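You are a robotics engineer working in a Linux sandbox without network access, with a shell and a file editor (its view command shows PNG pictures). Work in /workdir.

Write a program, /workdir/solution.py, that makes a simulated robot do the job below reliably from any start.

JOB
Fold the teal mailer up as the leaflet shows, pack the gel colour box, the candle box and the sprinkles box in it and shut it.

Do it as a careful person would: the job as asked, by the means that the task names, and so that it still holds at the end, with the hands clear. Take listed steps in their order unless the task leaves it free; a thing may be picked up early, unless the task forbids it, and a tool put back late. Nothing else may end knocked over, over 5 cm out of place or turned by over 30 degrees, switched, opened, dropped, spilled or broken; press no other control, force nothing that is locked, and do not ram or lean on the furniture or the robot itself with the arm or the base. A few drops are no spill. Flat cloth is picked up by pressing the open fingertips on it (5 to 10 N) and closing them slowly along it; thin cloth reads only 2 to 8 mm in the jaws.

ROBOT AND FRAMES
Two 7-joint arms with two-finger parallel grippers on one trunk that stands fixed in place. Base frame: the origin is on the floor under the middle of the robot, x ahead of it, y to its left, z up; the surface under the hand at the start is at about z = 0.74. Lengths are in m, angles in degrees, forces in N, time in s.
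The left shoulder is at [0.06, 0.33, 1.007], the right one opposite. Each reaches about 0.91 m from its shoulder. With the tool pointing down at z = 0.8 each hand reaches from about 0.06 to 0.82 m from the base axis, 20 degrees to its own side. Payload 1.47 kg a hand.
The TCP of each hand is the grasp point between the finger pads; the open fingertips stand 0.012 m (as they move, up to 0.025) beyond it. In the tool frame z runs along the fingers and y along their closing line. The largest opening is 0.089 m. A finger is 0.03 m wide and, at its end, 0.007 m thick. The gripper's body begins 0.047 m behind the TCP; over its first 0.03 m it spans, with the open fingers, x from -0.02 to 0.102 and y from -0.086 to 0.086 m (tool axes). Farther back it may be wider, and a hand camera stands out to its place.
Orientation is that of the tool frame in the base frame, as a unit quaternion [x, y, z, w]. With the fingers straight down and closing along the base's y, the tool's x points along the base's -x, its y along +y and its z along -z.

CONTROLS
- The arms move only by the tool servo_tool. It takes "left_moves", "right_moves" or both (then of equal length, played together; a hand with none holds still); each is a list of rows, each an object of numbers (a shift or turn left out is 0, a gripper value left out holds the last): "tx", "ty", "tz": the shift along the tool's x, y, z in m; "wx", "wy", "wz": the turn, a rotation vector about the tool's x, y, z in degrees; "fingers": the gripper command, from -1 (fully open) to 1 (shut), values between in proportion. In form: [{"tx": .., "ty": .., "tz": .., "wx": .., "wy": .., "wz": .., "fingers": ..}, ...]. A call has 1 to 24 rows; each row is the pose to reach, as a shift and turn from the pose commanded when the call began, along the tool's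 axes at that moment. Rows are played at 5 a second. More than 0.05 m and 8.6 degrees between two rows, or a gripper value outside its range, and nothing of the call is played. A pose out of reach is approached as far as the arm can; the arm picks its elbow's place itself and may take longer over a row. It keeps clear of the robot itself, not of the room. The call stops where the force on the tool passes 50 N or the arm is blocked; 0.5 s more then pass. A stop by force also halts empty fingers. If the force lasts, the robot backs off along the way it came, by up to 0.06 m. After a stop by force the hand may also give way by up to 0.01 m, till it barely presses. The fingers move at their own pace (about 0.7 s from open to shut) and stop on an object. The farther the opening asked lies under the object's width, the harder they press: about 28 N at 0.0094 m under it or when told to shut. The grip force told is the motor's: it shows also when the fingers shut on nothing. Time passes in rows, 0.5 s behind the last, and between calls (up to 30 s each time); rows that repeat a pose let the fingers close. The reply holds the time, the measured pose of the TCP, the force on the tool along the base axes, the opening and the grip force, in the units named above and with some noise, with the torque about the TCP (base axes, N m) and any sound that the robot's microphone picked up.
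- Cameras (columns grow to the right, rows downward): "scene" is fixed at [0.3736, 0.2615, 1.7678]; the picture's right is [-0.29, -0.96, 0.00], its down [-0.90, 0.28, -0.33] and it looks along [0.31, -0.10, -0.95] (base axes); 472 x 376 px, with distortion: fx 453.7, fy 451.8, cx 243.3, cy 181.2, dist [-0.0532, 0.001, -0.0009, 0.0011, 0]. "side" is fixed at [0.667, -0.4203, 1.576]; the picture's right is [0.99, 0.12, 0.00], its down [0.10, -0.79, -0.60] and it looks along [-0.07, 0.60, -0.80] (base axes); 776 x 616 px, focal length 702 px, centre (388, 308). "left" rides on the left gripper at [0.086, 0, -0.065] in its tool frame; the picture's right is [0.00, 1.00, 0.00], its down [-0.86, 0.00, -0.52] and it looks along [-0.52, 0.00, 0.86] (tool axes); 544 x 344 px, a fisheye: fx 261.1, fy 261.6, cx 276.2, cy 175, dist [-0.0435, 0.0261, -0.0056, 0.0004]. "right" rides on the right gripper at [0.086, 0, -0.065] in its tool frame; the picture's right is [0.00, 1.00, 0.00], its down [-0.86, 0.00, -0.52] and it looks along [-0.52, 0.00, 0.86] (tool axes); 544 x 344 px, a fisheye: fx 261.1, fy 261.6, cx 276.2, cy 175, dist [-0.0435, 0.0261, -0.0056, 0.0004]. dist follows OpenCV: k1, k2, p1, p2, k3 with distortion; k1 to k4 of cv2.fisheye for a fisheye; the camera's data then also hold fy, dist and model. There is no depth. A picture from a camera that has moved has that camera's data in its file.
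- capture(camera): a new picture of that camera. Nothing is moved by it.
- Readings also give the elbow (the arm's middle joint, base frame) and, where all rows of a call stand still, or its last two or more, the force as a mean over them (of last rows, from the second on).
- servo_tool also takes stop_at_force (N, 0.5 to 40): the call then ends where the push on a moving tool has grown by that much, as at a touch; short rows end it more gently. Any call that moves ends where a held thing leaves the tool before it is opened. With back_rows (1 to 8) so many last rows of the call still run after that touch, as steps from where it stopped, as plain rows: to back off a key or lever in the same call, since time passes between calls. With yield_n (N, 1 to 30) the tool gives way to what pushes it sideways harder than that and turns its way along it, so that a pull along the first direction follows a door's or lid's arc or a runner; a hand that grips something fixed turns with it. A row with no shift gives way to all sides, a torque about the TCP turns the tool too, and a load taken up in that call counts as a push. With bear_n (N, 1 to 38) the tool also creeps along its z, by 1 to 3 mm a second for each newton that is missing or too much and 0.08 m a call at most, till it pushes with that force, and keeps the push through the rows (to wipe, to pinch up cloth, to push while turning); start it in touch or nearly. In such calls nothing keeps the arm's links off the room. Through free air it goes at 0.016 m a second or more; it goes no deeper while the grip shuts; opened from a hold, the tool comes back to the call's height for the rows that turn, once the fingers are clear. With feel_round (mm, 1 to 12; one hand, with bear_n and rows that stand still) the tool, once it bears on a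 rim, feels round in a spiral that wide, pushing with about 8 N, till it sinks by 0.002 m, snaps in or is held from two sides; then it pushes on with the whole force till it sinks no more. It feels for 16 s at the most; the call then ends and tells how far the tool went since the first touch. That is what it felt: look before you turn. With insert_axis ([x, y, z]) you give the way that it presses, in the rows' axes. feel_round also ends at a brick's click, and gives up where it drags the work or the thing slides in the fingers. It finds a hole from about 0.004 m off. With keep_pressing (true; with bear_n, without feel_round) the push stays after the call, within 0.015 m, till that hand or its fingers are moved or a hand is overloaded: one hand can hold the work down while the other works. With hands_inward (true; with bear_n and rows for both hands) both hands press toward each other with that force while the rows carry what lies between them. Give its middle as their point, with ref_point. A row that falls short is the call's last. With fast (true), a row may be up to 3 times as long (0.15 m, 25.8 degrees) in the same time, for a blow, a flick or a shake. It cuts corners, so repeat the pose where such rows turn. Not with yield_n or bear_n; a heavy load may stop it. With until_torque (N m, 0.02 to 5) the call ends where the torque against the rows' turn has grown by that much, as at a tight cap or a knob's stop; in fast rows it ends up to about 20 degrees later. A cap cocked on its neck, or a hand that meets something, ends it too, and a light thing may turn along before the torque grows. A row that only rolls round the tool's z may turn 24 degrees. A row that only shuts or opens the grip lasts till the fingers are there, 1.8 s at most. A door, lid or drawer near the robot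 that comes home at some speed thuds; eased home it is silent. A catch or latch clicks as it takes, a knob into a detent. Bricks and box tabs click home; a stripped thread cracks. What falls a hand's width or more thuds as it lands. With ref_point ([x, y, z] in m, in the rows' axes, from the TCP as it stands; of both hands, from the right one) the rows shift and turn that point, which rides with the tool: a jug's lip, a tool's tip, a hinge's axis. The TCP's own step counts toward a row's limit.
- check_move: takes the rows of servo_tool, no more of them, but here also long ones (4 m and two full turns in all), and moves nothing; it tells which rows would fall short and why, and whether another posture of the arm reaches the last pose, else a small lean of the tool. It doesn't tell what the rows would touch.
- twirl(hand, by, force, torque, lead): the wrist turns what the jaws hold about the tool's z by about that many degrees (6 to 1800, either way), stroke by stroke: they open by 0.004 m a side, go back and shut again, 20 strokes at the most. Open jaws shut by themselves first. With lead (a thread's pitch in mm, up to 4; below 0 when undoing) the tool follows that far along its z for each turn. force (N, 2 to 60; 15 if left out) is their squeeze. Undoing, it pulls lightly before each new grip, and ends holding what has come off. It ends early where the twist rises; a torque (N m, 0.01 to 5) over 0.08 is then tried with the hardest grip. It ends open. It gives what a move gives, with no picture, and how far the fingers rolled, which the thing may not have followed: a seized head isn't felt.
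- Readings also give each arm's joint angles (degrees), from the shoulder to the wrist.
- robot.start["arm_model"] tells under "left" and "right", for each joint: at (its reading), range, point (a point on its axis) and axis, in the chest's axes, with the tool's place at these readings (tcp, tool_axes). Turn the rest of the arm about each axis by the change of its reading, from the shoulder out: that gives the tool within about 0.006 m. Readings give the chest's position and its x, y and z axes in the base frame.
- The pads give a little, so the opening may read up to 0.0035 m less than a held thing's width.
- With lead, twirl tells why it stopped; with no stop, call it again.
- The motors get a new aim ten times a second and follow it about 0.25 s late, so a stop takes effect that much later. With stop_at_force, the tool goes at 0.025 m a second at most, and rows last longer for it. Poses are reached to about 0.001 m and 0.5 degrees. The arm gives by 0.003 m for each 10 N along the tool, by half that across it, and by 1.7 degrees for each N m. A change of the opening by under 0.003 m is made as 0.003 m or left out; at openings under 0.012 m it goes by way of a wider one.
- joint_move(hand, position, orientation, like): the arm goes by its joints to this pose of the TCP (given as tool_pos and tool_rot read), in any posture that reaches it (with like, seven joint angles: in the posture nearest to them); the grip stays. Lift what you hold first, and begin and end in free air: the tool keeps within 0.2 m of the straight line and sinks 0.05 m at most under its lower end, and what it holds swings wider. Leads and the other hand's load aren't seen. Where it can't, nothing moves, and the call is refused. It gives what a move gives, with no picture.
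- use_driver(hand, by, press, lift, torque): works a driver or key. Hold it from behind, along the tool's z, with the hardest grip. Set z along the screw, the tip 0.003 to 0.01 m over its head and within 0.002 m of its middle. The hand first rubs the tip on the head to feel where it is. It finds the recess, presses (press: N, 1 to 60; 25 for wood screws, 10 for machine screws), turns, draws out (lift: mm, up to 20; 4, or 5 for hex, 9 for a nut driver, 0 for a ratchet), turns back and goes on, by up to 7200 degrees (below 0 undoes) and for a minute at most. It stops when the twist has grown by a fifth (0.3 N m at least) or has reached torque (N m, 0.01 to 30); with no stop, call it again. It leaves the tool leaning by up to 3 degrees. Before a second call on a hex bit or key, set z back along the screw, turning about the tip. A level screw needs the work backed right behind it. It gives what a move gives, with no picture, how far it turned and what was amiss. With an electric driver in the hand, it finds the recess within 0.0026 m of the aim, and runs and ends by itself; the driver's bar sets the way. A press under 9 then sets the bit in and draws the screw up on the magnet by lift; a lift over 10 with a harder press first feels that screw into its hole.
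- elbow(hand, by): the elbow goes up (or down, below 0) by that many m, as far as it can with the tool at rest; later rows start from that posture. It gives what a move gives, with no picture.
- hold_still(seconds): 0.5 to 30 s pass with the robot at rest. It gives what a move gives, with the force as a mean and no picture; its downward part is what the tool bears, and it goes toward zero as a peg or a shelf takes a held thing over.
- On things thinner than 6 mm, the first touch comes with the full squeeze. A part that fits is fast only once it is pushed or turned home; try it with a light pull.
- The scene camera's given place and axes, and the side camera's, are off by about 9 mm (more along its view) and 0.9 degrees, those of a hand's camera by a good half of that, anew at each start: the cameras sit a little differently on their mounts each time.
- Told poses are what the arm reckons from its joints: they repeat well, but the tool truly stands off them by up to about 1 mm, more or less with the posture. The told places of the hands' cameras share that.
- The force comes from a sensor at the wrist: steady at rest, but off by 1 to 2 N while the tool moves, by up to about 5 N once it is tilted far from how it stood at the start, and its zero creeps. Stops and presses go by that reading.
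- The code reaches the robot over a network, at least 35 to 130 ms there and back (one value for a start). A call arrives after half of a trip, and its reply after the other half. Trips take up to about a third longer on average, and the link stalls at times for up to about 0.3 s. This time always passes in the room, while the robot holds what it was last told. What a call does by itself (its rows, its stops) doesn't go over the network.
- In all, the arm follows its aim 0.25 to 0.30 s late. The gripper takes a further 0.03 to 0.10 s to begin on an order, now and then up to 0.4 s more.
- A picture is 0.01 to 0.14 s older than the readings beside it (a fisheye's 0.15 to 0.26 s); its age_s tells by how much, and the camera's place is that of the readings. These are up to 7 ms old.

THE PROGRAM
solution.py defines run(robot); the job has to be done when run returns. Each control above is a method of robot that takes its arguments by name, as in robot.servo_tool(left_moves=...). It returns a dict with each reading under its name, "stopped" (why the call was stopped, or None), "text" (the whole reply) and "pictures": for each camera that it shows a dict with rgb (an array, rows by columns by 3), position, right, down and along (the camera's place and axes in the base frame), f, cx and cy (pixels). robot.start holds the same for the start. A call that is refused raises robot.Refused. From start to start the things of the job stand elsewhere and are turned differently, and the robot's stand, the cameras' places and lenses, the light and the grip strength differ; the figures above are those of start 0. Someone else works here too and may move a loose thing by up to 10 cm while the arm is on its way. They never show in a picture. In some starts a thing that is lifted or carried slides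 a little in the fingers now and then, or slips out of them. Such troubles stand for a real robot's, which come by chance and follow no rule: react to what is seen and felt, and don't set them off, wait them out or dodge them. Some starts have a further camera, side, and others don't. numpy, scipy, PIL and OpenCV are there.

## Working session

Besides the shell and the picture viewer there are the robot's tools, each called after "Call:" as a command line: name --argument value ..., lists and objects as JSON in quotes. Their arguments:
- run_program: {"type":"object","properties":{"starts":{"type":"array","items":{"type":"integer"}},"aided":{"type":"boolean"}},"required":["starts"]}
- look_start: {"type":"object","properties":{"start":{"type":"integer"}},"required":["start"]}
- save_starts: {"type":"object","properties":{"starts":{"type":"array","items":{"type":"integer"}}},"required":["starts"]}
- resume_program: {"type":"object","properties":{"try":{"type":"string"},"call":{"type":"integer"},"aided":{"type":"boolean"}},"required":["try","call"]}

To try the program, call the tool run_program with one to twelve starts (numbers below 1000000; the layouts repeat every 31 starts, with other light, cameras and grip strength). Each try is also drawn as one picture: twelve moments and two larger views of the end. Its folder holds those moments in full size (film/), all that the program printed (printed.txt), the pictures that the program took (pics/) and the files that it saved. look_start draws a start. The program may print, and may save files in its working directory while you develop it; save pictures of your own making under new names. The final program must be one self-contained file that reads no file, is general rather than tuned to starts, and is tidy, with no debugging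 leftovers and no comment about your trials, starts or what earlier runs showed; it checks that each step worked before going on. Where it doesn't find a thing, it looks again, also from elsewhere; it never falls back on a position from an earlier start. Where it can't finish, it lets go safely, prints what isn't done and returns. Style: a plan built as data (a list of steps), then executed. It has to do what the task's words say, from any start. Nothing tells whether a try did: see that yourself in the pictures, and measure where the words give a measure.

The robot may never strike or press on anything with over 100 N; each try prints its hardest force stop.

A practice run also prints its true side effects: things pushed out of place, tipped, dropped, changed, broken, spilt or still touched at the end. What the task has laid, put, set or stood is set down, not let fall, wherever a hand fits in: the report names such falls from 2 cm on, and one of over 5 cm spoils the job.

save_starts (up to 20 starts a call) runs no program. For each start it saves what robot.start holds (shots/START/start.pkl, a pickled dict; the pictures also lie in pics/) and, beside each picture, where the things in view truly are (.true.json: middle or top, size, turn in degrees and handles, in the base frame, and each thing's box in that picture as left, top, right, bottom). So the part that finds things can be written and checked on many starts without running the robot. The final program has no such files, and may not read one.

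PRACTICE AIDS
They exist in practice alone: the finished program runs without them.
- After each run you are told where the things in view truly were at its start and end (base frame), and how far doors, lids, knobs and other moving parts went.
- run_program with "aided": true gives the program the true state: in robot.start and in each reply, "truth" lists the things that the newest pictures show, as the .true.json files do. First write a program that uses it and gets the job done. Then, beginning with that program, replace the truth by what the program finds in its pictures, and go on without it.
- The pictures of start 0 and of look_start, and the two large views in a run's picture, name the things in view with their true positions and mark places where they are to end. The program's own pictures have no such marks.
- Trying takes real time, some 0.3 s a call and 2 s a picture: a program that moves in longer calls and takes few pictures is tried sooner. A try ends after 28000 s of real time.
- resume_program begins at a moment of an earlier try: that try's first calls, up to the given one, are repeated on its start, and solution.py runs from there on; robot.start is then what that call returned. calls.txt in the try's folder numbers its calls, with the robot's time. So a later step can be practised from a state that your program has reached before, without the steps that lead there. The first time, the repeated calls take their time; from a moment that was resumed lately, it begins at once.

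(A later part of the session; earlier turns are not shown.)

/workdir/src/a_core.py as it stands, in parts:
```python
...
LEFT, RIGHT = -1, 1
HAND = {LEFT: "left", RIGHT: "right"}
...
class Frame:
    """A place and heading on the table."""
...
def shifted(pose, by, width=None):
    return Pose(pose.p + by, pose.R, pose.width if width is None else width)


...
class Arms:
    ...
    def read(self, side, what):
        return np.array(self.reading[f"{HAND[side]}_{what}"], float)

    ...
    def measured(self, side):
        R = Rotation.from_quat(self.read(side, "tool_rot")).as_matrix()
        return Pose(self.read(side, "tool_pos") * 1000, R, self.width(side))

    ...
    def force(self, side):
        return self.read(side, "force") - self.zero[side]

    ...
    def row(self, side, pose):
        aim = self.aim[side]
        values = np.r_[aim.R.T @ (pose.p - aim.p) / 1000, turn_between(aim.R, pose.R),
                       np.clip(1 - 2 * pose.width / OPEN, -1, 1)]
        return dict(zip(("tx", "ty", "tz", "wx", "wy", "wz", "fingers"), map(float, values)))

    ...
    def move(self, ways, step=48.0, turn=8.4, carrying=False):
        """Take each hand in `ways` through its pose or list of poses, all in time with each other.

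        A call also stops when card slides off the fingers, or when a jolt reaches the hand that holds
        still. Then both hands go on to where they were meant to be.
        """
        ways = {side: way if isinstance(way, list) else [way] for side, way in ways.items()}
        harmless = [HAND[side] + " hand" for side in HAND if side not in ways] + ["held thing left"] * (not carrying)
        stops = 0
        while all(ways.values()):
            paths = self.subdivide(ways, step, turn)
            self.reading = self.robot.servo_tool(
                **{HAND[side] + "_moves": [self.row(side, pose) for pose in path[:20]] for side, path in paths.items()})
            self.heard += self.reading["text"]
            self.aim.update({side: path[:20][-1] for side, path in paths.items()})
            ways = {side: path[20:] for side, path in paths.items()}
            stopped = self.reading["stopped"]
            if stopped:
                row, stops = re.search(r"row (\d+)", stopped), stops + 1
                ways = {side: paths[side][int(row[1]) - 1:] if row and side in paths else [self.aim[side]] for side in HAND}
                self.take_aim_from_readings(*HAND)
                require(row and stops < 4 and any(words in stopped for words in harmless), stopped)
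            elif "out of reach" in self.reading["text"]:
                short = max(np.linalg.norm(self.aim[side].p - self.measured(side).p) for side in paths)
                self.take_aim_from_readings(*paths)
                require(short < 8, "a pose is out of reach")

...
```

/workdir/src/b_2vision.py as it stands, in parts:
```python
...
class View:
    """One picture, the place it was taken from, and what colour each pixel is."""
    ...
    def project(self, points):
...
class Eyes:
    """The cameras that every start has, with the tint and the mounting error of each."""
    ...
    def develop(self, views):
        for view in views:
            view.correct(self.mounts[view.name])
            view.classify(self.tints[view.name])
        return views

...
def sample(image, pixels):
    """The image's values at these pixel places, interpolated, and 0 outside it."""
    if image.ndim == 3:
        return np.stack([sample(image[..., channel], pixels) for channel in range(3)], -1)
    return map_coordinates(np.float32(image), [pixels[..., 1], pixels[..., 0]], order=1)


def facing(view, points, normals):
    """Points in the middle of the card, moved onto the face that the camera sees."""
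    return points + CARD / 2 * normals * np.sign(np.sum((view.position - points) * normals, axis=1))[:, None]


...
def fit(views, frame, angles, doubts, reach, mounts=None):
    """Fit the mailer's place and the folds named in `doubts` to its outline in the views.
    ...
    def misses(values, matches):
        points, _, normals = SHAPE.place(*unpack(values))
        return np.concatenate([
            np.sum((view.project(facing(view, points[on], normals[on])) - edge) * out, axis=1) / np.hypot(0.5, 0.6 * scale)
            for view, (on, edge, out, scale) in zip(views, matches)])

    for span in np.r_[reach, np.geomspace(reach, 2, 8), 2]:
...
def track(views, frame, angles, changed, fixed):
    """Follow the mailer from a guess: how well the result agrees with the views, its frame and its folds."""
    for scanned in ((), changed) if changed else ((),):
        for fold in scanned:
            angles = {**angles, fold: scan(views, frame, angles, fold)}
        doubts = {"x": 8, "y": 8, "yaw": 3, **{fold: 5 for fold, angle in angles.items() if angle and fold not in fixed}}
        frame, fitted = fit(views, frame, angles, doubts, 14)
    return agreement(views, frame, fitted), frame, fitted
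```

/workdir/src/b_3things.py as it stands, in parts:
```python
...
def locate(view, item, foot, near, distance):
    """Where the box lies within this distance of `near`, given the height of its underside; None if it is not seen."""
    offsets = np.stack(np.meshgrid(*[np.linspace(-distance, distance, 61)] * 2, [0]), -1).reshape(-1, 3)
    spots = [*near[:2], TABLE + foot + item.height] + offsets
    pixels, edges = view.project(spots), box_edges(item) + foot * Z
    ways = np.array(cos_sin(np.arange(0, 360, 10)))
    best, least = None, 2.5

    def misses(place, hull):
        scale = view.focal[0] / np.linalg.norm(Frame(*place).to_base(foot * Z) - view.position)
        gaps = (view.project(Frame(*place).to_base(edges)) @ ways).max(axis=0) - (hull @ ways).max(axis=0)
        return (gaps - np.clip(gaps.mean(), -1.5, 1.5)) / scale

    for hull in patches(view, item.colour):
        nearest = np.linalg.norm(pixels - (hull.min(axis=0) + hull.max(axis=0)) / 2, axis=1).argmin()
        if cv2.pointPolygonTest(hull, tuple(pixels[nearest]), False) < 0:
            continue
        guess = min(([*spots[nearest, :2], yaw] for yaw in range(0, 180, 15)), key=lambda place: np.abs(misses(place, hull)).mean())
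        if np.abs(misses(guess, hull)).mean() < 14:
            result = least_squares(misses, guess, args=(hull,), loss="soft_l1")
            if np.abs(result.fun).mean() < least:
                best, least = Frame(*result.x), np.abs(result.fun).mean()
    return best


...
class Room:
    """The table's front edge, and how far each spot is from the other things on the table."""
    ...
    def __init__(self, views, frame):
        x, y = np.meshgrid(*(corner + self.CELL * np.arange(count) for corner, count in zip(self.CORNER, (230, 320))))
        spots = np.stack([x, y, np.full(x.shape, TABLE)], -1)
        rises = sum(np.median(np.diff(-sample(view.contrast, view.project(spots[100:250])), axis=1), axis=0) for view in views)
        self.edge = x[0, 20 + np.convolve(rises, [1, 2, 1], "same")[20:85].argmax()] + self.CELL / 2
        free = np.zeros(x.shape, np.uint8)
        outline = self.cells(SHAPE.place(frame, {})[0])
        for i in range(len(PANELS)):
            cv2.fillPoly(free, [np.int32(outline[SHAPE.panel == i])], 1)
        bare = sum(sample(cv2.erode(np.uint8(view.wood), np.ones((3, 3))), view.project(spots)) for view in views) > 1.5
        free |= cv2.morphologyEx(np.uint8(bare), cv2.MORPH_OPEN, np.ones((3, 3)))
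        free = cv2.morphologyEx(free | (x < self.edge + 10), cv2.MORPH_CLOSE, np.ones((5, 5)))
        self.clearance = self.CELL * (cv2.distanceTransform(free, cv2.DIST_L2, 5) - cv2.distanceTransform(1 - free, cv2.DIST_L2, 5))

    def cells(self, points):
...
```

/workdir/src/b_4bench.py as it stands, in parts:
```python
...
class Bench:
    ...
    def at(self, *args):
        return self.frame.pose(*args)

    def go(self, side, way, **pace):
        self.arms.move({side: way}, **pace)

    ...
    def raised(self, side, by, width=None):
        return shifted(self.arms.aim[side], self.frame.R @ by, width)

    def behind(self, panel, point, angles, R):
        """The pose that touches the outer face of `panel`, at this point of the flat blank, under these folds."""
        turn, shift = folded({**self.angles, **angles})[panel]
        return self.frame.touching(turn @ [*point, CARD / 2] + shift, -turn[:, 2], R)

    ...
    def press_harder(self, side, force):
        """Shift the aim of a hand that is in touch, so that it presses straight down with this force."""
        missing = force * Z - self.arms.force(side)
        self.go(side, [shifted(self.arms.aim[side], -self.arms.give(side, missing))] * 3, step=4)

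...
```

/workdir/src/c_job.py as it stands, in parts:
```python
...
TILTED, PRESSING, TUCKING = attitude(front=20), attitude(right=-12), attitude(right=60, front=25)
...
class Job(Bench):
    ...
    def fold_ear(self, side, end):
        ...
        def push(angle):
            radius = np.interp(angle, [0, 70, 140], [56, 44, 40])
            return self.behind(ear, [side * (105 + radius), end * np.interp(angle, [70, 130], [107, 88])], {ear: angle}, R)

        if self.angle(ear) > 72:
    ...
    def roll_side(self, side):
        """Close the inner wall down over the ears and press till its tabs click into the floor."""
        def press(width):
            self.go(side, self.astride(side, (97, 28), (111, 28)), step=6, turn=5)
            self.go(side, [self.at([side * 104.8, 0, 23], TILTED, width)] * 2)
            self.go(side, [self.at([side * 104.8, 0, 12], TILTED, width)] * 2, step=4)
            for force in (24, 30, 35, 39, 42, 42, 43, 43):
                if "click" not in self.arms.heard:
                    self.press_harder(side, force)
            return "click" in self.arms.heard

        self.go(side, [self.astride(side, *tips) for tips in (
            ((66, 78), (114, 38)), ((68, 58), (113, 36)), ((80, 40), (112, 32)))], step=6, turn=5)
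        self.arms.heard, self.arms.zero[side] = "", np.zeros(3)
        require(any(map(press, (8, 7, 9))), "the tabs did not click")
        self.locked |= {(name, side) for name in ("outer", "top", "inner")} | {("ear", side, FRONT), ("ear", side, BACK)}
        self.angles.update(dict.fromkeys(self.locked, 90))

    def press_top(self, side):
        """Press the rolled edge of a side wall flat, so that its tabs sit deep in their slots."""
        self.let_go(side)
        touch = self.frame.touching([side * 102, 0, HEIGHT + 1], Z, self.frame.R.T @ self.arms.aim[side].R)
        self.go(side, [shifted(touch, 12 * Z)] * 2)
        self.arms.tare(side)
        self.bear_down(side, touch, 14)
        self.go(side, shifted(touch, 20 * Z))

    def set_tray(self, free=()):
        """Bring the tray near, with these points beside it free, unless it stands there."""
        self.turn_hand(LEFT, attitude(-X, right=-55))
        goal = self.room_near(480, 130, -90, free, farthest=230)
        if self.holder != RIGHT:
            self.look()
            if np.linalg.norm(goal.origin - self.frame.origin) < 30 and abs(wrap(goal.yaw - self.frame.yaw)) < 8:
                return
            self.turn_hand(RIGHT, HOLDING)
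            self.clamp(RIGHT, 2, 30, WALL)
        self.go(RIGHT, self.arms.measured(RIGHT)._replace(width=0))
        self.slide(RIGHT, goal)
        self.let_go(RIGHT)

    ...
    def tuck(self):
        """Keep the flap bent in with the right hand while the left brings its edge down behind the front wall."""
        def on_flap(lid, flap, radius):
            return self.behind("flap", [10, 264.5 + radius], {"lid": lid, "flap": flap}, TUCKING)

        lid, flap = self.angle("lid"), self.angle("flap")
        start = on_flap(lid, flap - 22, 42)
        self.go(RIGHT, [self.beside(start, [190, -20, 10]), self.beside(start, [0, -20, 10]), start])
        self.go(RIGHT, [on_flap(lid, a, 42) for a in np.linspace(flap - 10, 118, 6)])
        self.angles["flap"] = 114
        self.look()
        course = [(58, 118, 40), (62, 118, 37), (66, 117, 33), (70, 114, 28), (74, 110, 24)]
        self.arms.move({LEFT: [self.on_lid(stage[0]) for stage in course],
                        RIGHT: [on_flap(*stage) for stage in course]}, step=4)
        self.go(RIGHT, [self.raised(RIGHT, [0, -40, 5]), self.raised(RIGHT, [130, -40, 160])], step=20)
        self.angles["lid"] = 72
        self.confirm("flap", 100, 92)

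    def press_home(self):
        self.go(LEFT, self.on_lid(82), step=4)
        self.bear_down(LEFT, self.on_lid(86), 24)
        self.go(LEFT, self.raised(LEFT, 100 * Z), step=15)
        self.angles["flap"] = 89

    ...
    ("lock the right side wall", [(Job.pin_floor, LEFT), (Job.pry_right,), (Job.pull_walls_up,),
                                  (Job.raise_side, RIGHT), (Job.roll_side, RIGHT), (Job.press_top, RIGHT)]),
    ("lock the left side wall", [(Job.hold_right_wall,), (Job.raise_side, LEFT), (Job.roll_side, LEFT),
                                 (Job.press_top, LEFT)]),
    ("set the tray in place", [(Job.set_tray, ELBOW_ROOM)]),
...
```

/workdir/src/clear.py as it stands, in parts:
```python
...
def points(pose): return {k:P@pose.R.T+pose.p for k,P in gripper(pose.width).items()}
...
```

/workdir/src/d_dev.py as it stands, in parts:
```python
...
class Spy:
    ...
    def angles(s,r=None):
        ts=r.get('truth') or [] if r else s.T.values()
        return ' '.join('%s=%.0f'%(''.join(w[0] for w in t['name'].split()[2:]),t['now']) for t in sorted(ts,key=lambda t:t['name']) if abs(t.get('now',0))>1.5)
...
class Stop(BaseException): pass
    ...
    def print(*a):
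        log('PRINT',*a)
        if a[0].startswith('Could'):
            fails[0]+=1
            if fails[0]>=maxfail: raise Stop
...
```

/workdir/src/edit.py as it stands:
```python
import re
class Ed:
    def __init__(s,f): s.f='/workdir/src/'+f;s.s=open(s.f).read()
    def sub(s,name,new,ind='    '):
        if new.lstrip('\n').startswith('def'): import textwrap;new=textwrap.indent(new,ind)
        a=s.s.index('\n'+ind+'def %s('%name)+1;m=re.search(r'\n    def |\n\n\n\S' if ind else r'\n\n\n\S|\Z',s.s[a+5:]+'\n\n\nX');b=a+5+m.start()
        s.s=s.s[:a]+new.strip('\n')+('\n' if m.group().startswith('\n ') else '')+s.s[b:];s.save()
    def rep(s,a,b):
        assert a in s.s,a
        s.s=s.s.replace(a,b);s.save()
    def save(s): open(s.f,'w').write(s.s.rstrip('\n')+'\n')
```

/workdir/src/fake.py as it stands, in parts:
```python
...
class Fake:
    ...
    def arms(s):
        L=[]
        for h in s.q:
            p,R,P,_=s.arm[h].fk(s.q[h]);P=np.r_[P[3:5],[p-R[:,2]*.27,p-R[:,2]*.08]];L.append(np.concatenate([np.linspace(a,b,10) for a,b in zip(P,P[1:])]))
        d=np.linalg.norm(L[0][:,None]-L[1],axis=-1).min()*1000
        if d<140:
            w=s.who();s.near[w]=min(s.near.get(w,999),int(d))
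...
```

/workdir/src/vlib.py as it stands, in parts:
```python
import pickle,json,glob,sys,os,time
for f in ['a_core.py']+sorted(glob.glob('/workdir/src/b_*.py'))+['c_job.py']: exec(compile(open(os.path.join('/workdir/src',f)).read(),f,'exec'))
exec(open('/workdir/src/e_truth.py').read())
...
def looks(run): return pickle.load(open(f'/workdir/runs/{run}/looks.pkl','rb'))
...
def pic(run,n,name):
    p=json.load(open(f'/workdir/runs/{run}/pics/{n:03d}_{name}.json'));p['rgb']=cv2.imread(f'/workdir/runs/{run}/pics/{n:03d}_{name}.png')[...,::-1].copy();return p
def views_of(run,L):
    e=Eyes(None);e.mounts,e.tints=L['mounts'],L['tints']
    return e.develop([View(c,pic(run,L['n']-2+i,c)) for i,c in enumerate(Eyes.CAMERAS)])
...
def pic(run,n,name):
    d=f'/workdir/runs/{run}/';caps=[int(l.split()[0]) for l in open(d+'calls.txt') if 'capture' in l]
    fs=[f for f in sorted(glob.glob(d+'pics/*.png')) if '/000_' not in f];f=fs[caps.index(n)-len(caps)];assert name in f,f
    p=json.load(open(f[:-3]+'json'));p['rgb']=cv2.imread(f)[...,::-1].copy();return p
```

```bash
cd /workdir/src; cp c_job.py /tmp/c_job_050.py; cat > /tmp/p.py <<'E'
from edit import Ed
import re
e=Ed('c_job.py')
e.rep('''                if "click" not in self.arms.heard:
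                    self.press_harder(side, force)
''','''                if "click" not in self.arms.heard or self.arms.force(side)[2] < 37:
                    self.press_harder(side, force)
''')
e.rep('and press till its tabs click into the floor.','and press its tabs home in the floor.')
a=e.s.index('    def press_top');b=e.s.index('    def set_tray');e.s=e.s[:a]+e.s[b:]
e.rep('(Job.press_top, RIGHT)','(Job.let_go, RIGHT)')
e.rep('(Job.press_top, LEFT)','(Job.let_go, LEFT)')
e.rep('''        self.go(LEFT, self.raised(LEFT, 100 * Z), step=15)
''','''        self.go(LEFT, [shifted(self.arms.measured(LEFT), height * Z, 0) for height in (0, 0, 100)], step=15)
''')
e.rep("(70, 114, 28), (74, 110, 24)]","(70, 114, 28), (75, 110, 24)]")
e=Ed('b_3things.py')
e.rep('''        guess = min(([*spots[nearest, :2], yaw] for yaw in range(0, 180, 15)), key=lambda place: np.abs(misses(place, hull)).mean())
''','''        guess = min(([*spots[nearest, :2], yaw] for yaw in range(0, 180, 15)),
                    key=lambda place: np.abs(misses(place, hull)).mean())
''')
e.rep('''        x, y = np.meshgrid(*(corner + self.CELL * np.arange(count) for corner, count in zip(self.CORNER, (230, 320))))
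''','''        x, y = np.meshgrid(self.CORNER[0] + self.CELL * np.arange(230), self.CORNER[1] + self.CELL * np.arange(320))
''')
e.rep('''        rises = sum(np.median(np.diff(-sample(view.contrast, view.project(spots[100:250])), axis=1), axis=0) for view in views)
''','''        redness = [-sample(view.contrast, view.project(spots[100:250])) for view in views]
        rises = np.median(np.diff(redness), axis=1).sum(axis=0)
''')
e.rep('''        bare = sum(sample(cv2.erode(np.uint8(view.wood), np.ones((3, 3))), view.project(spots)) for view in views) > 1.5
        free |= cv2.morphologyEx(np.uint8(bare), cv2.MORPH_OPEN, np.ones((3, 3)))
''','''        seen_bare = sum(sample(cv2.erode(np.uint8(view.wood), np.ones((3, 3))), view.project(spots)) for view in views)
        free |= cv2.morphologyEx(np.uint8(seen_bare > 1.5), cv2.MORPH_OPEN, np.ones((3, 3)))
''')
e.rep('''        self.clearance = self.CELL * (cv2.distanceTransform(free, cv2.DIST_L2, 5) - cv2.distanceTransform(1 - free, cv2.DIST_L2, 5))
''','''        outside, inside = (cv2.distanceTransform(mask, cv2.DIST_L2, 5) for mask in (free, 1 - free))
        self.clearance = self.CELL * (outside - inside)
''')
E
PYTHONPATH=. python3 /tmp/p.py; awk 'length>120{print FILENAME":"FNR": "length}' a_core.py b_*.py c_job.py; ./mk ""; python3 fake.py 8 17 2>&1 | cut -c1-200 | tail -12; cat > /tmp/r3.py <<'E'
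exec(open('vlib.py').read())
run='050_start35';states,room=pickle.load(open(f'/workdir/runs/{run}/states.pkl','rb'));S=states[1]
caps=[int(l.split()[0]) for l in open(f'/workdir/runs/{run}/calls.txt') if 'capture' in l][:9]
e=Eyes(None);e.mounts,e.tints=S['mounts'],S['tints']
views=e.develop([View(Eyes.CAMERAS[i%3],pic(run,n,Eyes.CAMERAS[i%3])) for i,n in enumerate(caps)])
r=Room(views,Frame(*S['frame']));print(r.edge,room['edge'],np.abs(r.clearance-room['clearance']).max())
E
python3 /tmp/r3.py; python3 -m pyflakes --version
```

```text
a_core.py:243: 124
b_2vision.py:174: 123
b_2vision.py:221: 121
c_job.py:189: 123
c_job.py:270: 121
 call 98 pull_walls_up5 ('l', 0, [-16, 12, 12, 144, -5, 17, 177])
8 t 571  485,245,-93 535,210,-103 555,120,-97 480,130,-90 
 call 127 hold_right_wall6 ('l', 0, [-5, 9, 17, 129, -4, 35, -179])
17 t 577  485,155,-90 535,130,-103 555,120,-97 480,130,-90 
258.0 258.0 0.0
python3.13: No module named pyflakes
```

View /workdir/runs/050_start44/film.png

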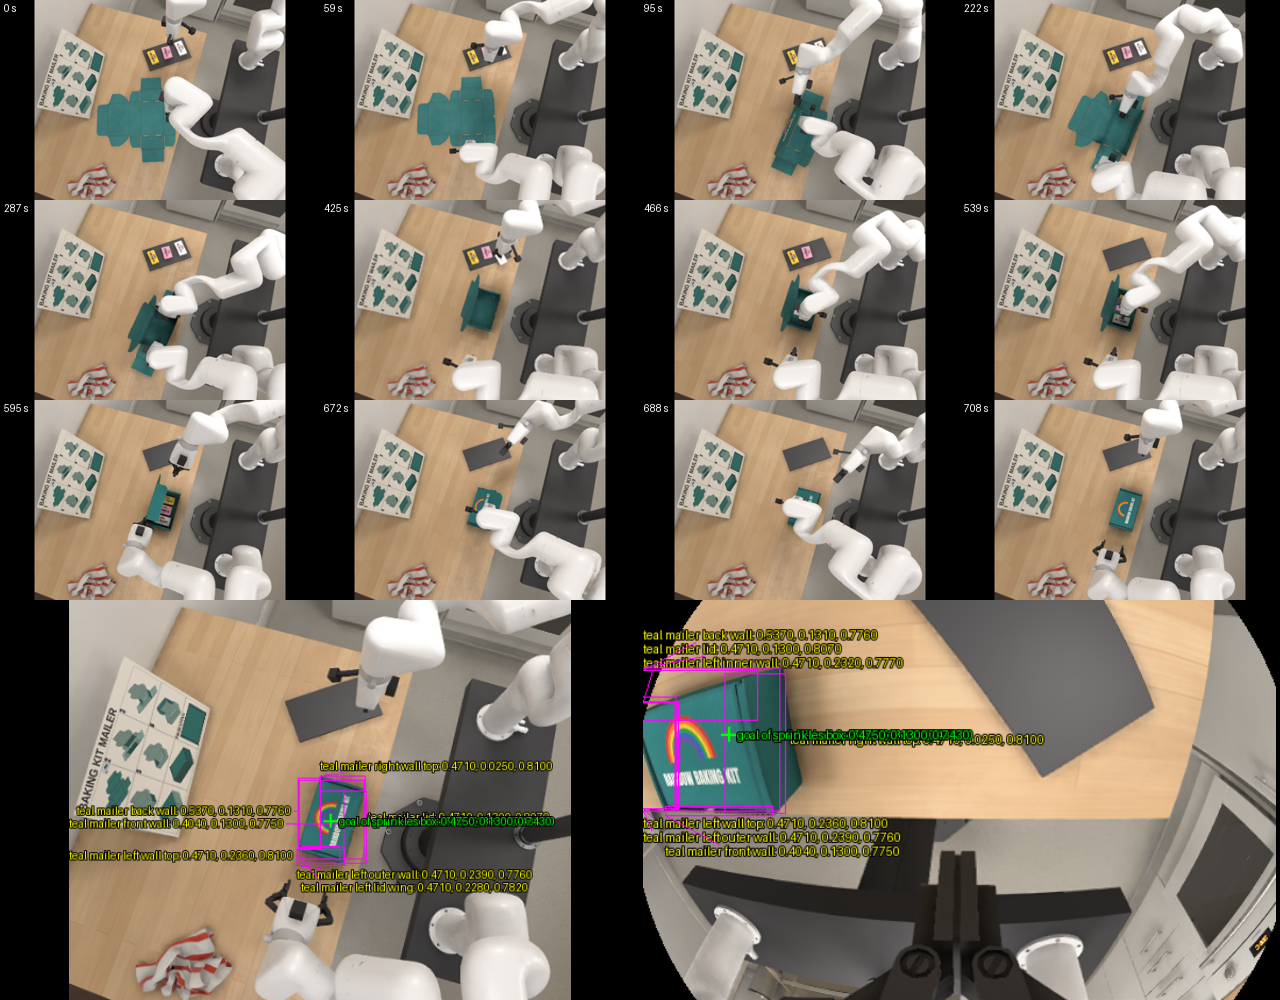

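```bash
cd /workdir/src; cat > /tmp/p.py <<'E'
from edit import Ed
e=Ed('a_core.py')
e.rep('''                ways = {side: paths[side][int(row[1]) - 1:] if row and side in paths else [self.aim[side]] for side in HAND}
''','''                ways = {side: paths[side][int(row[1]) - 1:] if row and side in paths else [self.aim[side]]
                        for side in HAND}
''')
e=Ed('b_2vision.py')
e.rep('''        return np.concatenate([
            np.sum((view.project(facing(view, points[on], normals[on])) - edge) * out, axis=1) / np.hypot(0.5, 0.6 * scale)
            for view, (on, edge, out, scale) in zip(views, matches)])
''','''        return np.concatenate([np.sum((view.project(facing(view, points[on], normals[on])) - edge) * out, axis=1)
                               / np.hypot(0.5, 0.6 * scale) for view, (on, edge, out, scale) in zip(views, matches)])
''')
e.rep('''        doubts = {"x": 8, "y": 8, "yaw": 3, **{fold: 5 for fold, angle in angles.items() if angle and fold not in fixed}}
        frame, fitted = fit(views, frame, angles, doubts, 14)
''','''        loose = {fold: 5 for fold, angle in angles.items() if angle and fold not in fixed}
        frame, fitted = fit(views, frame, angles, {"x": 8, "y": 8, "yaw": 3, **loose}, 14)
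''')
e=Ed('c_job.py')
e.rep('''            radius = np.interp(angle, [0, 70, 140], [56, 44, 40])
            return self.behind(ear, [side * (105 + radius), end * np.interp(angle, [70, 130], [107, 88])], {ear: angle}, R)
''','''            x, y = np.interp(angle, [0, 70, 140], [161, 149, 145]), np.interp(angle, [70, 130], [107, 88])
            return self.behind(ear, [side * x, end * y], {ear: angle}, R)
''')
e.rep('''            self.go(side, [self.at([side * 104.8, 0, 23], TILTED, width)] * 2)''','''            self.go(side, [self.at([side * 104.8, 0, 23], TILTED, width)] * 2)''')
E
PYTHONPATH=. python3 /tmp/p.py; awk 'length>120{print FILENAME":"FNR": "$0}' a_core.py b_*.py c_job.py; ./mk ""; python3 fake.py 8 2>&1 | cut -c1-200 | tail -3; python3 - <<'E'
exec(open('vlib.py').read())
run='050_start35';L=looks(run)[10];v=views_of(run,L);r=track(v,Frame(*L['frame']),L['angles'],L['changed'],L['locked']);print(r[0],r[1].origin,L['after']['frame'])
E
```

```text
c_job.py:270:         self.locked |= {(name, side) for name in ("outer", "top", "inner")} | {("ear", side, FRONT), ("ear", side, BACK)}
 call 98 pull_walls_up5 ('l', 0, [-16, 12, 12, 144, -5, 17, 177])
8 t 571  485,245,-93 535,210,-103 555,120,-97 480,130,-90 
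0.9391100702576113 [449.9 257.2 740. ] (np.float64(449.92053489656604), np.float64(257.2134643758667), np.float64(-90.60830204593182))
```

Call:
run_program --starts '[63,65,72,73,169,59,60,61,81,67,71,70]' --aided true

```text
start 63: the program ran to its end; ended at 701 s after 428 calls; force stops 0; side effects: none; picture: runs/051_start63/film.png
truly, at the start (base frame, m): teal mailer middle [0.585, 0.175, 0.741], turned -6.0 degrees; gel colour box middle [0.556, -0.24, 0.757], turned 171.0 degrees; teal mailer inside top [0.586, 0.179, 0.743], turned -6.0 degrees; candle box middle [0.591, -0.06, 0.757], turned 172.0 degrees; sprinkles box middle [0.574, -0.15, 0.758], turned 165.0 degrees; teal mailer left outer wall middle [0.443, 0.191, 0.741], turned to -0.0 degrees (shut 90.0, open 0.0); teal mailer left wall top middle [0.406, 0.194, 0.741], turned to 0.0 degrees (shut 90.0, open 0.0); teal mailer left inner wall middle [0.37, 0.198, 0.741], turned to -0.0 degrees (shut 90.0, open 0.0); teal mailer left front ear middle [0.44, 0.091, 0.741], turned to -0.0 degrees (shut 90.0, open 0.0); teal mailer left back ear middle [0.462, 0.288, 0.741], turned to 0.0 degrees (shut 90.0, open 0.0); teal mailer front wall middle [0.574, 0.076, 0.741], turned to 0.0 degrees (shut 90.0, open 0.0); black slate board middle [0.574, -0.15, 0.744], turned 169.0 degrees; teal mailer back wall middle [0.596, 0.275, 0.741], turned to -0.0 degrees (shut 90.0, open 0.0); teal mailer left lid wing middle [0.485, 0.388, 0.741], turned to 0.0 degrees (shut 90.0, open 0.0); teal mailer lid middle [0.606, 0.374, 0.741], turned to 0.0 degrees (shut 90.0, open 0.0); teal mailer right outer wall middle [0.727, 0.16, 0.741], turned to 0.0 degrees (shut 90.0, open 0.0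)
truly, at the end (base frame, m): teal mailer middle [0.478, 0.13, 0.741], turned -91.0 degrees; gel colour box middle [0.48, 0.191, 0.752], turned 179.0 degrees; teal mailer inside top [0.482, 0.129, 0.743], turned -91.0 degrees; candle box middle [0.476, 0.066, 0.752], turned 180.0 degrees; sprinkles box middle [0.476, 0.127, 0.753], turned 179.0 degrees; teal mailer left wall top middle [0.48, 0.235, 0.81], turned to 85.7 degrees (shut 90.0, open 0.0); teal mailer left outer wall middle [0.48, 0.238, 0.776], turned to 89.6 degrees (shut 90.0, open 0.0); teal mailer left inner wall middle [0.48, 0.231, 0.777], turned to 93.7 degrees (shut 90.0, open 0.0); teal mailer left lid wing middle [0.48, 0.227, 0.782], turned to 89.1 degrees (shut 90.0, open 0.0); teal mailer left back ear middle [0.516, 0.234, 0.774], turned to 89.6 degrees (shut 90.0, open 0.0); teal mailer left front ear middle [0.443, 0.235, 0.775], turned to 89.6 degrees (shut 90.0, open 0.0); teal mailer lid middle [0.478, 0.13, 0.807], turned to 90.8 degrees (shut 90.0, open 0.0); teal mailer back wall middle [0.543, 0.128, 0.776], turned to 91.1 degrees (shut 90.0, open 0.0); teal mailer tuck flap middle [0.414, 0.131, 0.774], turned to 88.8 degrees (shut 90.0, open 0.0); teal mailer front wall middle [0.411, 0.131, 0.775], turned to 89.2 degrees (shut 90.0, open 0.0); teal mailer right wall top middle [0.476, 0.024, 0.81], turned to 80.8 degrees (shut 90.0, open 0.0)
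truly, parts that move: teal mailer left outer wall turns from 90 (shut) to 0 (open) degrees: -0 at the start, -0 to 90.4 on the way, 89.6 at the end; teal mailer left wall top turns from 90 (shut) to 0 (open) degrees: 0 at the start, -1.6 to 87.4 on the way, 85.7 at the end; teal mailer left inner wall turns from 90 (shut) to 0 (open) degrees: -0 at the start, -0.5 to 133.4 on the way, 93.7 at the end; teal mailer left front ear turns from 90 (shut) to 0 (open) degrees: -0 at the start, -0 to 156.6 on the way, 89.6 at the end; teal mailer left back ear turns from 90 (shut) to 0 (open) degrees: 0 at the start, -1.6 to 154.4 on the way, 89.6 at the end; teal mailer front wall turns from 90 (shut) to 0 (open) degrees: 0 at the start, 0 to 134 on the way, 89.2 at the end; teal mailer back wall turns from 90 (shut) to 0 (open) degrees: -0 at the start, -1.6 to 126 on the way, 91.1 at the end; teal mailer left lid wing turns from 90 (shut) to 0 (open) degrees: 0 at the start, -0.1 to 149.4 on the way, 89.1 at the end

start 65: the program ran to its end; ended at 687 s after 413 calls; force stops 0; side effects: none; picture: runs/051_start65/film.png
truly, at the start (base frame, m): teal mailer middle [0.445, 0.16, 0.741], turned -67.0 degrees; gel colour box middle [0.504, -0.36, 0.757], turned -161.0 degrees; teal mailer inside top [0.449, 0.161, 0.743], turned -67.0 degrees; candle box middle [0.451, -0.184, 0.757], turned -160.0 degrees; sprinkles box middle [0.477, -0.272, 0.758], turned -167.0 degrees; black slate board middle [0.477, -0.272, 0.744], turned -163.0 degrees; teal mailer right outer wall middle [0.502, 0.029, 0.741], turned to 0.0 degrees (shut 90.0, open 0.0); teal mailer front wall middle [0.353, 0.12, 0.741], turned to 0.0 degrees (shut 90.0, open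 0.0); teal mailer right front ear middle [0.408, -0.004, 0.741], turned to -0.0 degrees (shut 90.0, open 0.0); teal mailer right wall top middle [0.516, -0.005, 0.741], turned to 0.0 degrees (shut 90.0, open 0.0); teal mailer back wall middle [0.537, 0.2, 0.741], turned to -0.0 degrees (shut 90.0, open 0.0); teal mailer right back ear middle [0.59, 0.075, 0.741], turned to 0.0 degrees (shut 90.0, open 0.0); teal mailer right inner wall middle [0.531, -0.039, 0.741], turned to 0.0 degrees (shut 90.0, open 0.0); teal mailer left outer wall middle [0.389, 0.29, 0.741], turned to 0.0 degrees (shut 90.0, open 0.0); teal mailer left front ear middle [0.3, 0.244, 0.741], turned to -0.0 degrees (shut 90.0, open 0.0); teal mailer lid middle [0.628, 0.239, 0.741], turned to 0.0 degrees (shut 90.0, open 0.0)
truly, at the end (base frame, m): teal mailer middle [0.483, 0.135, 0.741], turned -91.0 degrees; gel colour box middle [0.482, 0.196, 0.752], turned -2.0 degrees; teal mailer inside top [0.487, 0.135, 0.743], turned -91.0 degrees; candle box middle [0.482, 0.073, 0.752], turned -1.0 degrees; sprinkles box middle [0.481, 0.134, 0.753], turned 0.0 degrees; teal mailer left wall top middle [0.486, 0.24, 0.81], turned to 90.1 degrees (shut 90.0, open 0.0); teal mailer left outer wall middle [0.486, 0.244, 0.776], turned to 89.6 degrees (shut 90.0, open 0.0); teal mailer left inner wall middle [0.486, 0.236, 0.776], turned to 89.3 degrees (shut 90.0, open 0.0); teal mailer left lid wing middle [0.486, 0.232, 0.782], turned to 89.1 degrees (shut 90.0, open 0.0); teal mailer left back ear middle [0.521, 0.239, 0.774], turned to 89.6 degrees (shut 90.0, open 0.0); teal mailer left front ear middle [0.449, 0.241, 0.775], turned to 89.6 degrees (shut 90.0, open 0.0); teal mailer lid middle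 [0.483, 0.135, 0.807], turned to 90.8 degrees (shut 90.0, open 0.0); teal mailer back wall middle [0.549, 0.134, 0.776], turned to 91.1 degrees (shut 90.0, open 0.0); teal mailer tuck flap middle [0.419, 0.137, 0.774], turned to 88.8 degrees (shut 90.0, open 0.0); teal mailer front wall middle [0.416, 0.137, 0.775], turned to 89.2 degrees (shut 90.0, open 0.0); teal mailer right wall top middle [0.481, 0.03, 0.81], turned to 82.3 degrees (shut 90.0, open 0.0)
truly, parts that move: teal mailer right outer wall turns from 90 (shut) to 0 (open) degrees: 0 at the start, -0.3 to 90.5 on the way, 89.6 at the end; teal mailer front wall turns from 90 (shut) to 0 (open) degrees: 0 at the start, 0 to 134.5 on the way, 89.2 at the end; teal mailer right front ear turns from 90 (shut) to 0 (open) degrees: -0 at the start, -0.8 to 160.2 on the way, 89.6 at the end; teal mailer right wall top turns from 90 (shut) to 0 (open) degrees: 0 at the start, 0 to 85.5 on the way, 82.3 at the end; teal mailer back wall turns from 90 (shut) to 0 (open) degrees: -0 at the start, -1.6 to 126.5 on the way, 91.1 at the end; teal mailer right back ear turns from 90 (shut) to 0 (open) degrees: 0 at the start, 0 to 159.5 on the way, 89.6 at the end; teal mailer right inner wall turns from 90 (shut) to 0 (open) degrees: 0 at the start, 0 to 134.7 on the way, 97 at the end; teal mailer left outer wall turns from 90 (shut) to 0 (open) degrees: 0 at the start, 0 to 90.4 on the way, 89.6 at the end

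start 72: the program ran to its end; ended at 665 s after 412 calls; force stops 0; side effects: none; picture: runs/051_start72/film.png
truly, at the start (base frame, m): teal mailer middle [0.487, 0.076, 0.741], turned -71.0 degrees; gel colour box middle [0.608, -0.291, 0.757], turned -88.0 degrees; teal mailer inside top [0.491, 0.078, 0.743], turned -71.0 degrees; candle box middle [0.424, -0.291, 0.757], turned -87.0 degrees; sprinkles box middle [0.516, -0.291, 0.758], turned -94.0 degrees; teal mailer front wall middle [0.392, 0.044, 0.741], turned to 0.0 degrees (shut 90.0, open 0.0); teal mailer left front ear middle [0.349, 0.172, 0.741], turned to -0.0 degrees (shut 90.0, open 0.0); teal mailer left outer wall middle [0.441, 0.211, 0.741], turned to 0.0 degrees (shut 90.0, open 0.0); black slate board middle [0.516, -0.291, 0.744], turned -90.0 degrees; teal mailer left wall top middle [0.429, 0.247, 0.741], turned to 0.0 degrees (shut 90.0, open 0.0); teal mailer left inner wall middle [0.417, 0.281, 0.741], turned to 0.0 degrees (shut 90.0, open 0.0); teal mailer right front ear middle [0.437, -0.083, 0.741], turned to -0.0 degrees (shut 90.0, open 0.0); teal mailer back wall middle [0.582, 0.109, 0.741], turned to -0.0 degrees (shut 90.0, open 0.0); teal mailer left back ear middle [0.537, 0.236, 0.741], turned to 0.0 degrees (shut 90.0, open 0.0); teal mailer right outer wall middle [0.533, -0.058, 0.741], turned to 0.0 degrees (shut 90.0, open 0.0); teal mailer right wall top middle [0.545, -0.094, 0.741], turned to 0.0 degrees (shut 90.0, open 0.0)
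truly, at the end (base frame, m): teal mailer middle [0.483, 0.133, 0.741], turned -91.0 degrees; gel colour box middle [0.482, 0.193, 0.752], turned -1.0 degrees; teal mailer inside top [0.487, 0.133, 0.743], turned -91.0 degrees; candle box middle [0.478, 0.068, 0.752], turned -2.0 degrees; sprinkles box middle [0.487, 0.131, 0.753], turned -2.0 degrees; teal mailer left wall top middle [0.485, 0.238, 0.81], turned to 85.4 degrees (shut 90.0, open 0.0); teal mailer left outer wall middle [0.485, 0.241, 0.776], turned to 89.6 degrees (shut 90.0, open 0.0); teal mailer left inner wall middle [0.485, 0.234, 0.777], turned to 94.0 degrees (shut 90.0, open 0.0); teal mailer left lid wing middle [0.485, 0.23, 0.782], turned to 89.1 degrees (shut 90.0, open 0.0); teal mailer left back ear middle [0.521, 0.237, 0.774], turned to 89.6 degrees (shut 90.0, open 0.0); teal mailer left front ear middle [0.448, 0.239, 0.775], turned to 89.6 degrees (shut 90.0, open 0.0); teal mailer lid middle [0.483, 0.133, 0.807], turned to 90.8 degrees (shut 90.0, open 0.0); teal mailer back wall middle [0.549, 0.131, 0.776], turned to 91.1 degrees (shut 90.0, open 0.0); teal mailer tuck flap middle [0.419, 0.134, 0.774], turned to 88.8 degrees (shut 90.0, open 0.0); teal mailer front wall middle [0.416, 0.134, 0.775], turned to 89.2 degrees (shut 90.0, open 0.0); teal mailer right wall top middle [0.48, 0.028, 0.81], turned to 81.9 degrees (shut 90.0, open 0.0)
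truly, parts that move: teal mailer front wall turns from 90 (shut) to 0 (open) degrees: 0 at the start, 0 to 134.8 on the way, 89.2 at the end; teal mailer left front ear turns from 90 (shut) to 0 (open) degrees: -0 at the start, -1.2 to 155.2 on the way, 89.6 at the end; teal mailer left outer wall turns from 90 (shut) to 0 (open) degrees: 0 at the start, 0 to 90.4 on the way, 89.6 at the end; teal mailer left wall top turns from 90 (shut) to 0 (open) degrees: 0 at the start, -0.1 to 87.2 on the way, 85.4 at the end; teal mailer left inner wall turns from 90 (shut) to 0 (open) degrees: 0 at the start, 0 to 132.2 on the way, 94 at the end; teal mailer right front ear turns from 90 (shut) to 0 (open) degrees: -0 at the start, -1.2 to 158.9 on the way, 89.6 at the end; teal mailer back wall turns from 90 (shut) to 0 (open) degrees: -0 at the start, -1.6 to 125.9 on the way, 91.1 at the end; teal mailer left back ear turns from 90 (shut) to 0 (open) degrees: 0 at the start, 0 to 158.4 on the way, 89.6 at the end

start 73: the program ran to its end; ended at 667 s after 425 calls; force stops 0; side effects: none; picture: runs/051_start73/film.png
truly, at the start (base frame, m): teal mailer middle [0.522, 0.248, 0.741], turned -61.0 degrees; gel colour box middle [0.476, -0.267, 0.757], turned -175.0 degrees; teal mailer inside top [0.525, 0.25, 0.743], turned -61.0 degrees; candle box middle [0.466, -0.083, 0.757], turned -174.0 degrees; sprinkles box middle [0.471, -0.175, 0.758], turned 179.0 degrees; black slate board middle [0.471, -0.175, 0.744], turned -177.0 degrees; teal mailer front wall middle [0.434, 0.2, 0.741], turned to 0.0 degrees (shut 90.0, open 0.0); teal mailer right front ear middle [0.5, 0.082, 0.741], turned to -0.0 degrees (shut 90.0, open 0.0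); teal mailer left front ear middle [0.37, 0.318, 0.741], turned to -0.0 degrees (shut 90.0, open 0.0); teal mailer right outer wall middle [0.591, 0.124, 0.741], turned to 0.0 degrees (shut 90.0, open 0.0); teal mailer left outer wall middle [0.453, 0.373, 0.741], turned to 0.0 degrees (shut 90.0, open 0.0); teal mailer right wall top middle [0.609, 0.091, 0.741], turned to 0.0 degrees (shut 90.0, open 0.0); teal mailer back wall middle [0.61, 0.297, 0.741], turned to -0.0 degrees (shut 90.0, open 0.0); teal mailer left wall top middle [0.435, 0.406, 0.741], turned to 0.0 degrees (shut 90.0, open 0.0); teal mailer right inner wall middle [0.627, 0.059, 0.741], turned to 0.0 degrees (shut 90.0, open 0.0); teal mailer left inner wall middle [0.417, 0.438, 0.741], turned to 0.0 degrees (shut 90.0, open 0.0)
truly, at the end (base frame, m): teal mailer middle [0.481, 0.129, 0.741], turned -89.0 degrees; gel colour box middle [0.481, 0.188, 0.752], turned -1.0 degrees; teal mailer inside top [0.485, 0.129, 0.743], turned -89.0 degrees; candle box middle [0.482, 0.066, 0.752], turned -179.0 degrees; sprinkles box middle [0.482, 0.126, 0.753], turned -180.0 degrees; teal mailer left wall top middle [0.48, 0.234, 0.81], turned to 84.4 degrees (shut 90.0, open 0.0); teal mailer left outer wall middle [0.48, 0.238, 0.776], turned to 89.6 degrees (shut 90.0, open 0.0); teal mailer left inner wall middle [0.48, 0.231, 0.777], turned to 95.0 degrees (shut 90.0, open 0.0); teal mailer left lid wing middle [0.48, 0.227, 0.782], turned to 89.1 degrees (shut 90.0, open 0.0); teal mailer left front ear middle [0.443, 0.234, 0.775], turned to 89.6 degrees (shut 90.0, open 0.0); teal mailer left back ear middle [0.516, 0.235, 0.774], turned to 89.6 degrees (shut 90.0, open 0.0); teal mailer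 lid middle [0.482, 0.129, 0.808], turned to 90.5 degrees (shut 90.0, open 0.0); black slate board middle [0.471, -0.175, 0.744], turned -177.0 degrees; teal mailer tuck flap middle [0.417, 0.129, 0.775], turned to 89.1 degrees (shut 90.0, open 0.0); teal mailer back wall middle [0.547, 0.13, 0.776], turned to 91.0 degrees (shut 90.0, open 0.0); teal mailer front wall middle [0.414, 0.129, 0.775], turned to 89.3 degrees (shut 90.0, open 0.0)
truly, parts that move: teal mailer front wall turns from 90 (shut) to 0 (open) degrees: 0 at the start, 0 to 134.7 on the way, 89.3 at the end; teal mailer right front ear turns from 90 (shut) to 0 (open) degrees: -0 at the start, -0.9 to 161.5 on the way, 89.6 at the end; teal mailer left front ear turns from 90 (shut) to 0 (open) degrees: -0 at the start, -0.9 to 157.8 on the way, 89.6 at the end; teal mailer right outer wall turns from 90 (shut) to 0 (open) degrees: 0 at the start, -0.5 to 90.5 on the way, 89.7 at the end; teal mailer left outer wall turns from 90 (shut) to 0 (open) degrees: 0 at the start, 0 to 90.5 on the way, 89.6 at the end; teal mailer right wall top turns from 90 (shut) to 0 (open) degrees: 0 at the start, -0.1 to 85.5 on the way, 80.1 at the end; teal mailer back wall turns from 90 (shut) to 0 (open) degrees: -0 at the start, -1.6 to 120 on the way, 91 at the end; teal mailer left wall top turns from 90 (shut) to 0 (open) degrees: 0 at the start, -3 to 86.1 on the way, 84.4 at the end

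start 169: the program ran to its end; ended at 679 s after 416 calls; force stops 0; side effects: none; picture: runs/051_start169/film.png
truly, at the start (base frame, m): teal mailer middle [0.506, 0.13, 0.741], turned -87.0 degrees; gel colour box middle [0.45, -0.386, 0.757], turned 148.0 degrees; teal mailer inside top [0.51, 0.13, 0.743], turned -87.0 degrees; candle box middle [0.552, -0.233, 0.757], turned 149.0 degrees; sprinkles box middle [0.501, -0.31, 0.758], turned 142.0 degrees; black slate board middle [0.501, -0.31, 0.744], turned 146.0 degrees; teal mailer right inner wall middle [0.519, -0.086, 0.741], turned to 0.0 degrees (shut 90.0, open 0.0); teal mailer front wall middle [0.406, 0.124, 0.741], turned to 0.0 degrees (shut 90.0, open 0.0); teal mailer right wall top middle [0.517, -0.049, 0.741], turned to 0.0 degrees (shut 90.0, open 0.0); teal mailer right front ear middle [0.415, -0.011, 0.741], turned to -0.0 degrees (shut 90.0, open 0.0); teal mailer right outer wall middle [0.515, -0.012, 0.741], turned to 0.0 degrees (shut 90.0, open 0.0); teal mailer left front ear middle [0.399, 0.259, 0.741], turned to -0.0 degrees (shut 90.0, open 0.0); teal mailer left outer wall middle [0.498, 0.272, 0.741], turned to 0.0 degrees (shut 90.0, open 0.0); teal mailer right back ear middle [0.613, 0.001, 0.741], turned to 0.0 degrees (shut 90.0, open 0.0); teal mailer back wall middle [0.607, 0.136, 0.741], turned to -0.0 degrees (shut 90.0, open 0.0); teal mailer left wall top middle [0.495, 0.31, 0.741], turned to 0.0 degrees (shut 90.0, open 0.0)
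truly, at the end (base frame, m): teal mailer middle [0.483, 0.132, 0.741], turned -91.0 degrees; gel colour box middle [0.487, 0.193, 0.752], turned 179.0 degrees; teal mailer inside top [0.487, 0.132, 0.743], turned -91.0 degrees; candle box middle [0.481, 0.069, 0.752], turned 179.0 degrees; sprinkles box middle [0.482, 0.13, 0.753], turned 178.0 degrees; teal mailer left wall top middle [0.485, 0.237, 0.81], turned to 87.1 degrees (shut 90.0, open 0.0); teal mailer left outer wall middle [0.485, 0.241, 0.776], turned to 89.6 degrees (shut 90.0, open 0.0); teal mailer left inner wall middle [0.485, 0.234, 0.776], turned to 92.3 degrees (shut 90.0, open 0.0); teal mailer left lid wing middle [0.485, 0.23, 0.782], turned to 89.1 degrees (shut 90.0, open 0.0); teal mailer left back ear middle [0.521, 0.237, 0.774], turned to 89.6 degrees (shut 90.0, open 0.0); teal mailer left front ear middle [0.448, 0.238, 0.775], turned to 89.6 degrees (shut 90.0, open 0.0); teal mailer lid middle [0.483, 0.132, 0.807], turned to 90.8 degrees (shut 90.0, open 0.0); teal mailer back wall middle [0.549, 0.131, 0.776], turned to 91.1 degrees (shut 90.0, open 0.0); teal mailer tuck flap middle [0.419, 0.133, 0.774], turned to 88.8 degrees (shut 90.0, open 0.0); teal mailer front wall middle [0.416, 0.134, 0.775], turned to 89.2 degrees (shut 90.0, open 0.0); teal mailer right wall top middle [0.481, 0.027, 0.81], turned to 83.2 degrees (shut 90.0, open 0.0)
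truly, parts that move: teal mailer right inner wall turns from 90 (shut) to 0 (open) degrees: 0 at the start, 0 to 135.5 on the way, 96.2 at the end; teal mailer front wall turns from 90 (shut) to 0 (open) degrees: 0 at the start, 0 to 134.8 on the way, 89.2 at the end; teal mailer right wall top turns from 90 (shut) to 0 (open) degrees: 0 at the start, 0 to 86.9 on the way, 83.2 at the end; teal mailer right front ear turns from 90 (shut) to 0 (open) degrees: -0 at the start, -1.3 to 158.4 on the way, 89.6 at the end; teal mailer right outer wall turns from 90 (shut) to 0 (open) degrees: 0 at the start, -0.3 to 90.4 on the way, 89.6 at the end; teal mailer left front ear turns from 90 (shut) to 0 (open) degrees: -0 at the start, -1.3 to 156.6 on the way, 89.6 at the end; teal mailer left outer wall turns from 90 (shut) to 0 (open) degrees: 0 at the start, 0 to 90.4 on the way, 89.6 at the end; teal mailer right back ear turns from 90 (shut) to 0 (open) degrees: 0 at the start, 0 to 160.2 on the way, 89.6 at the end

start 59: the program ran to its end; ended at 672 s after 416 calls; force stops 0; side effects: none; picture: runs/051_start59/film.png
truly, at the start (base frame, m): teal mailer middle [0.472, 0.163, 0.741], turned -61.0 degrees; gel colour box middle [0.558, -0.343, 0.757], turned -136.0 degrees; teal mailer inside top [0.475, 0.165, 0.743], turned -61.0 degrees; candle box middle [0.436, -0.205, 0.757], turned -135.0 degrees; sprinkles box middle [0.497, -0.274, 0.758], turned -142.0 degrees; black slate board middle [0.497, -0.274, 0.744], turned -138.0 degrees; teal mailer front wall middle [0.384, 0.114, 0.741], turned to 0.0 degrees (shut 90.0, open 0.0); teal mailer right front ear middle [0.452, -0.003, 0.741], turned to -0.0 degrees (shut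 90.0, open 0.0); teal mailer left front ear middle [0.319, 0.232, 0.741], turned to -0.0 degrees (shut 90.0, open 0.0); teal mailer right outer wall middle [0.542, 0.039, 0.741], turned to 0.0 degrees (shut 90.0, open 0.0); teal mailer right wall top middle [0.56, 0.007, 0.741], turned to 0.0 degrees (shut 90.0, open 0.0); teal mailer left outer wall middle [0.401, 0.287, 0.741], turned to 0.0 degrees (shut 90.0, open 0.0); teal mailer back wall middle [0.559, 0.213, 0.741], turned to -0.0 degrees (shut 90.0, open 0.0); teal mailer right inner wall middle [0.578, -0.025, 0.741], turned to 0.0 degrees (shut 90.0, open 0.0); teal mailer left wall top middle [0.383, 0.32, 0.741], turned to 0.0 degrees (shut 90.0, open 0.0); teal mailer right back ear middle [0.624, 0.094, 0.741], turned to 0.0 degrees (shut 90.0, open 0.0)
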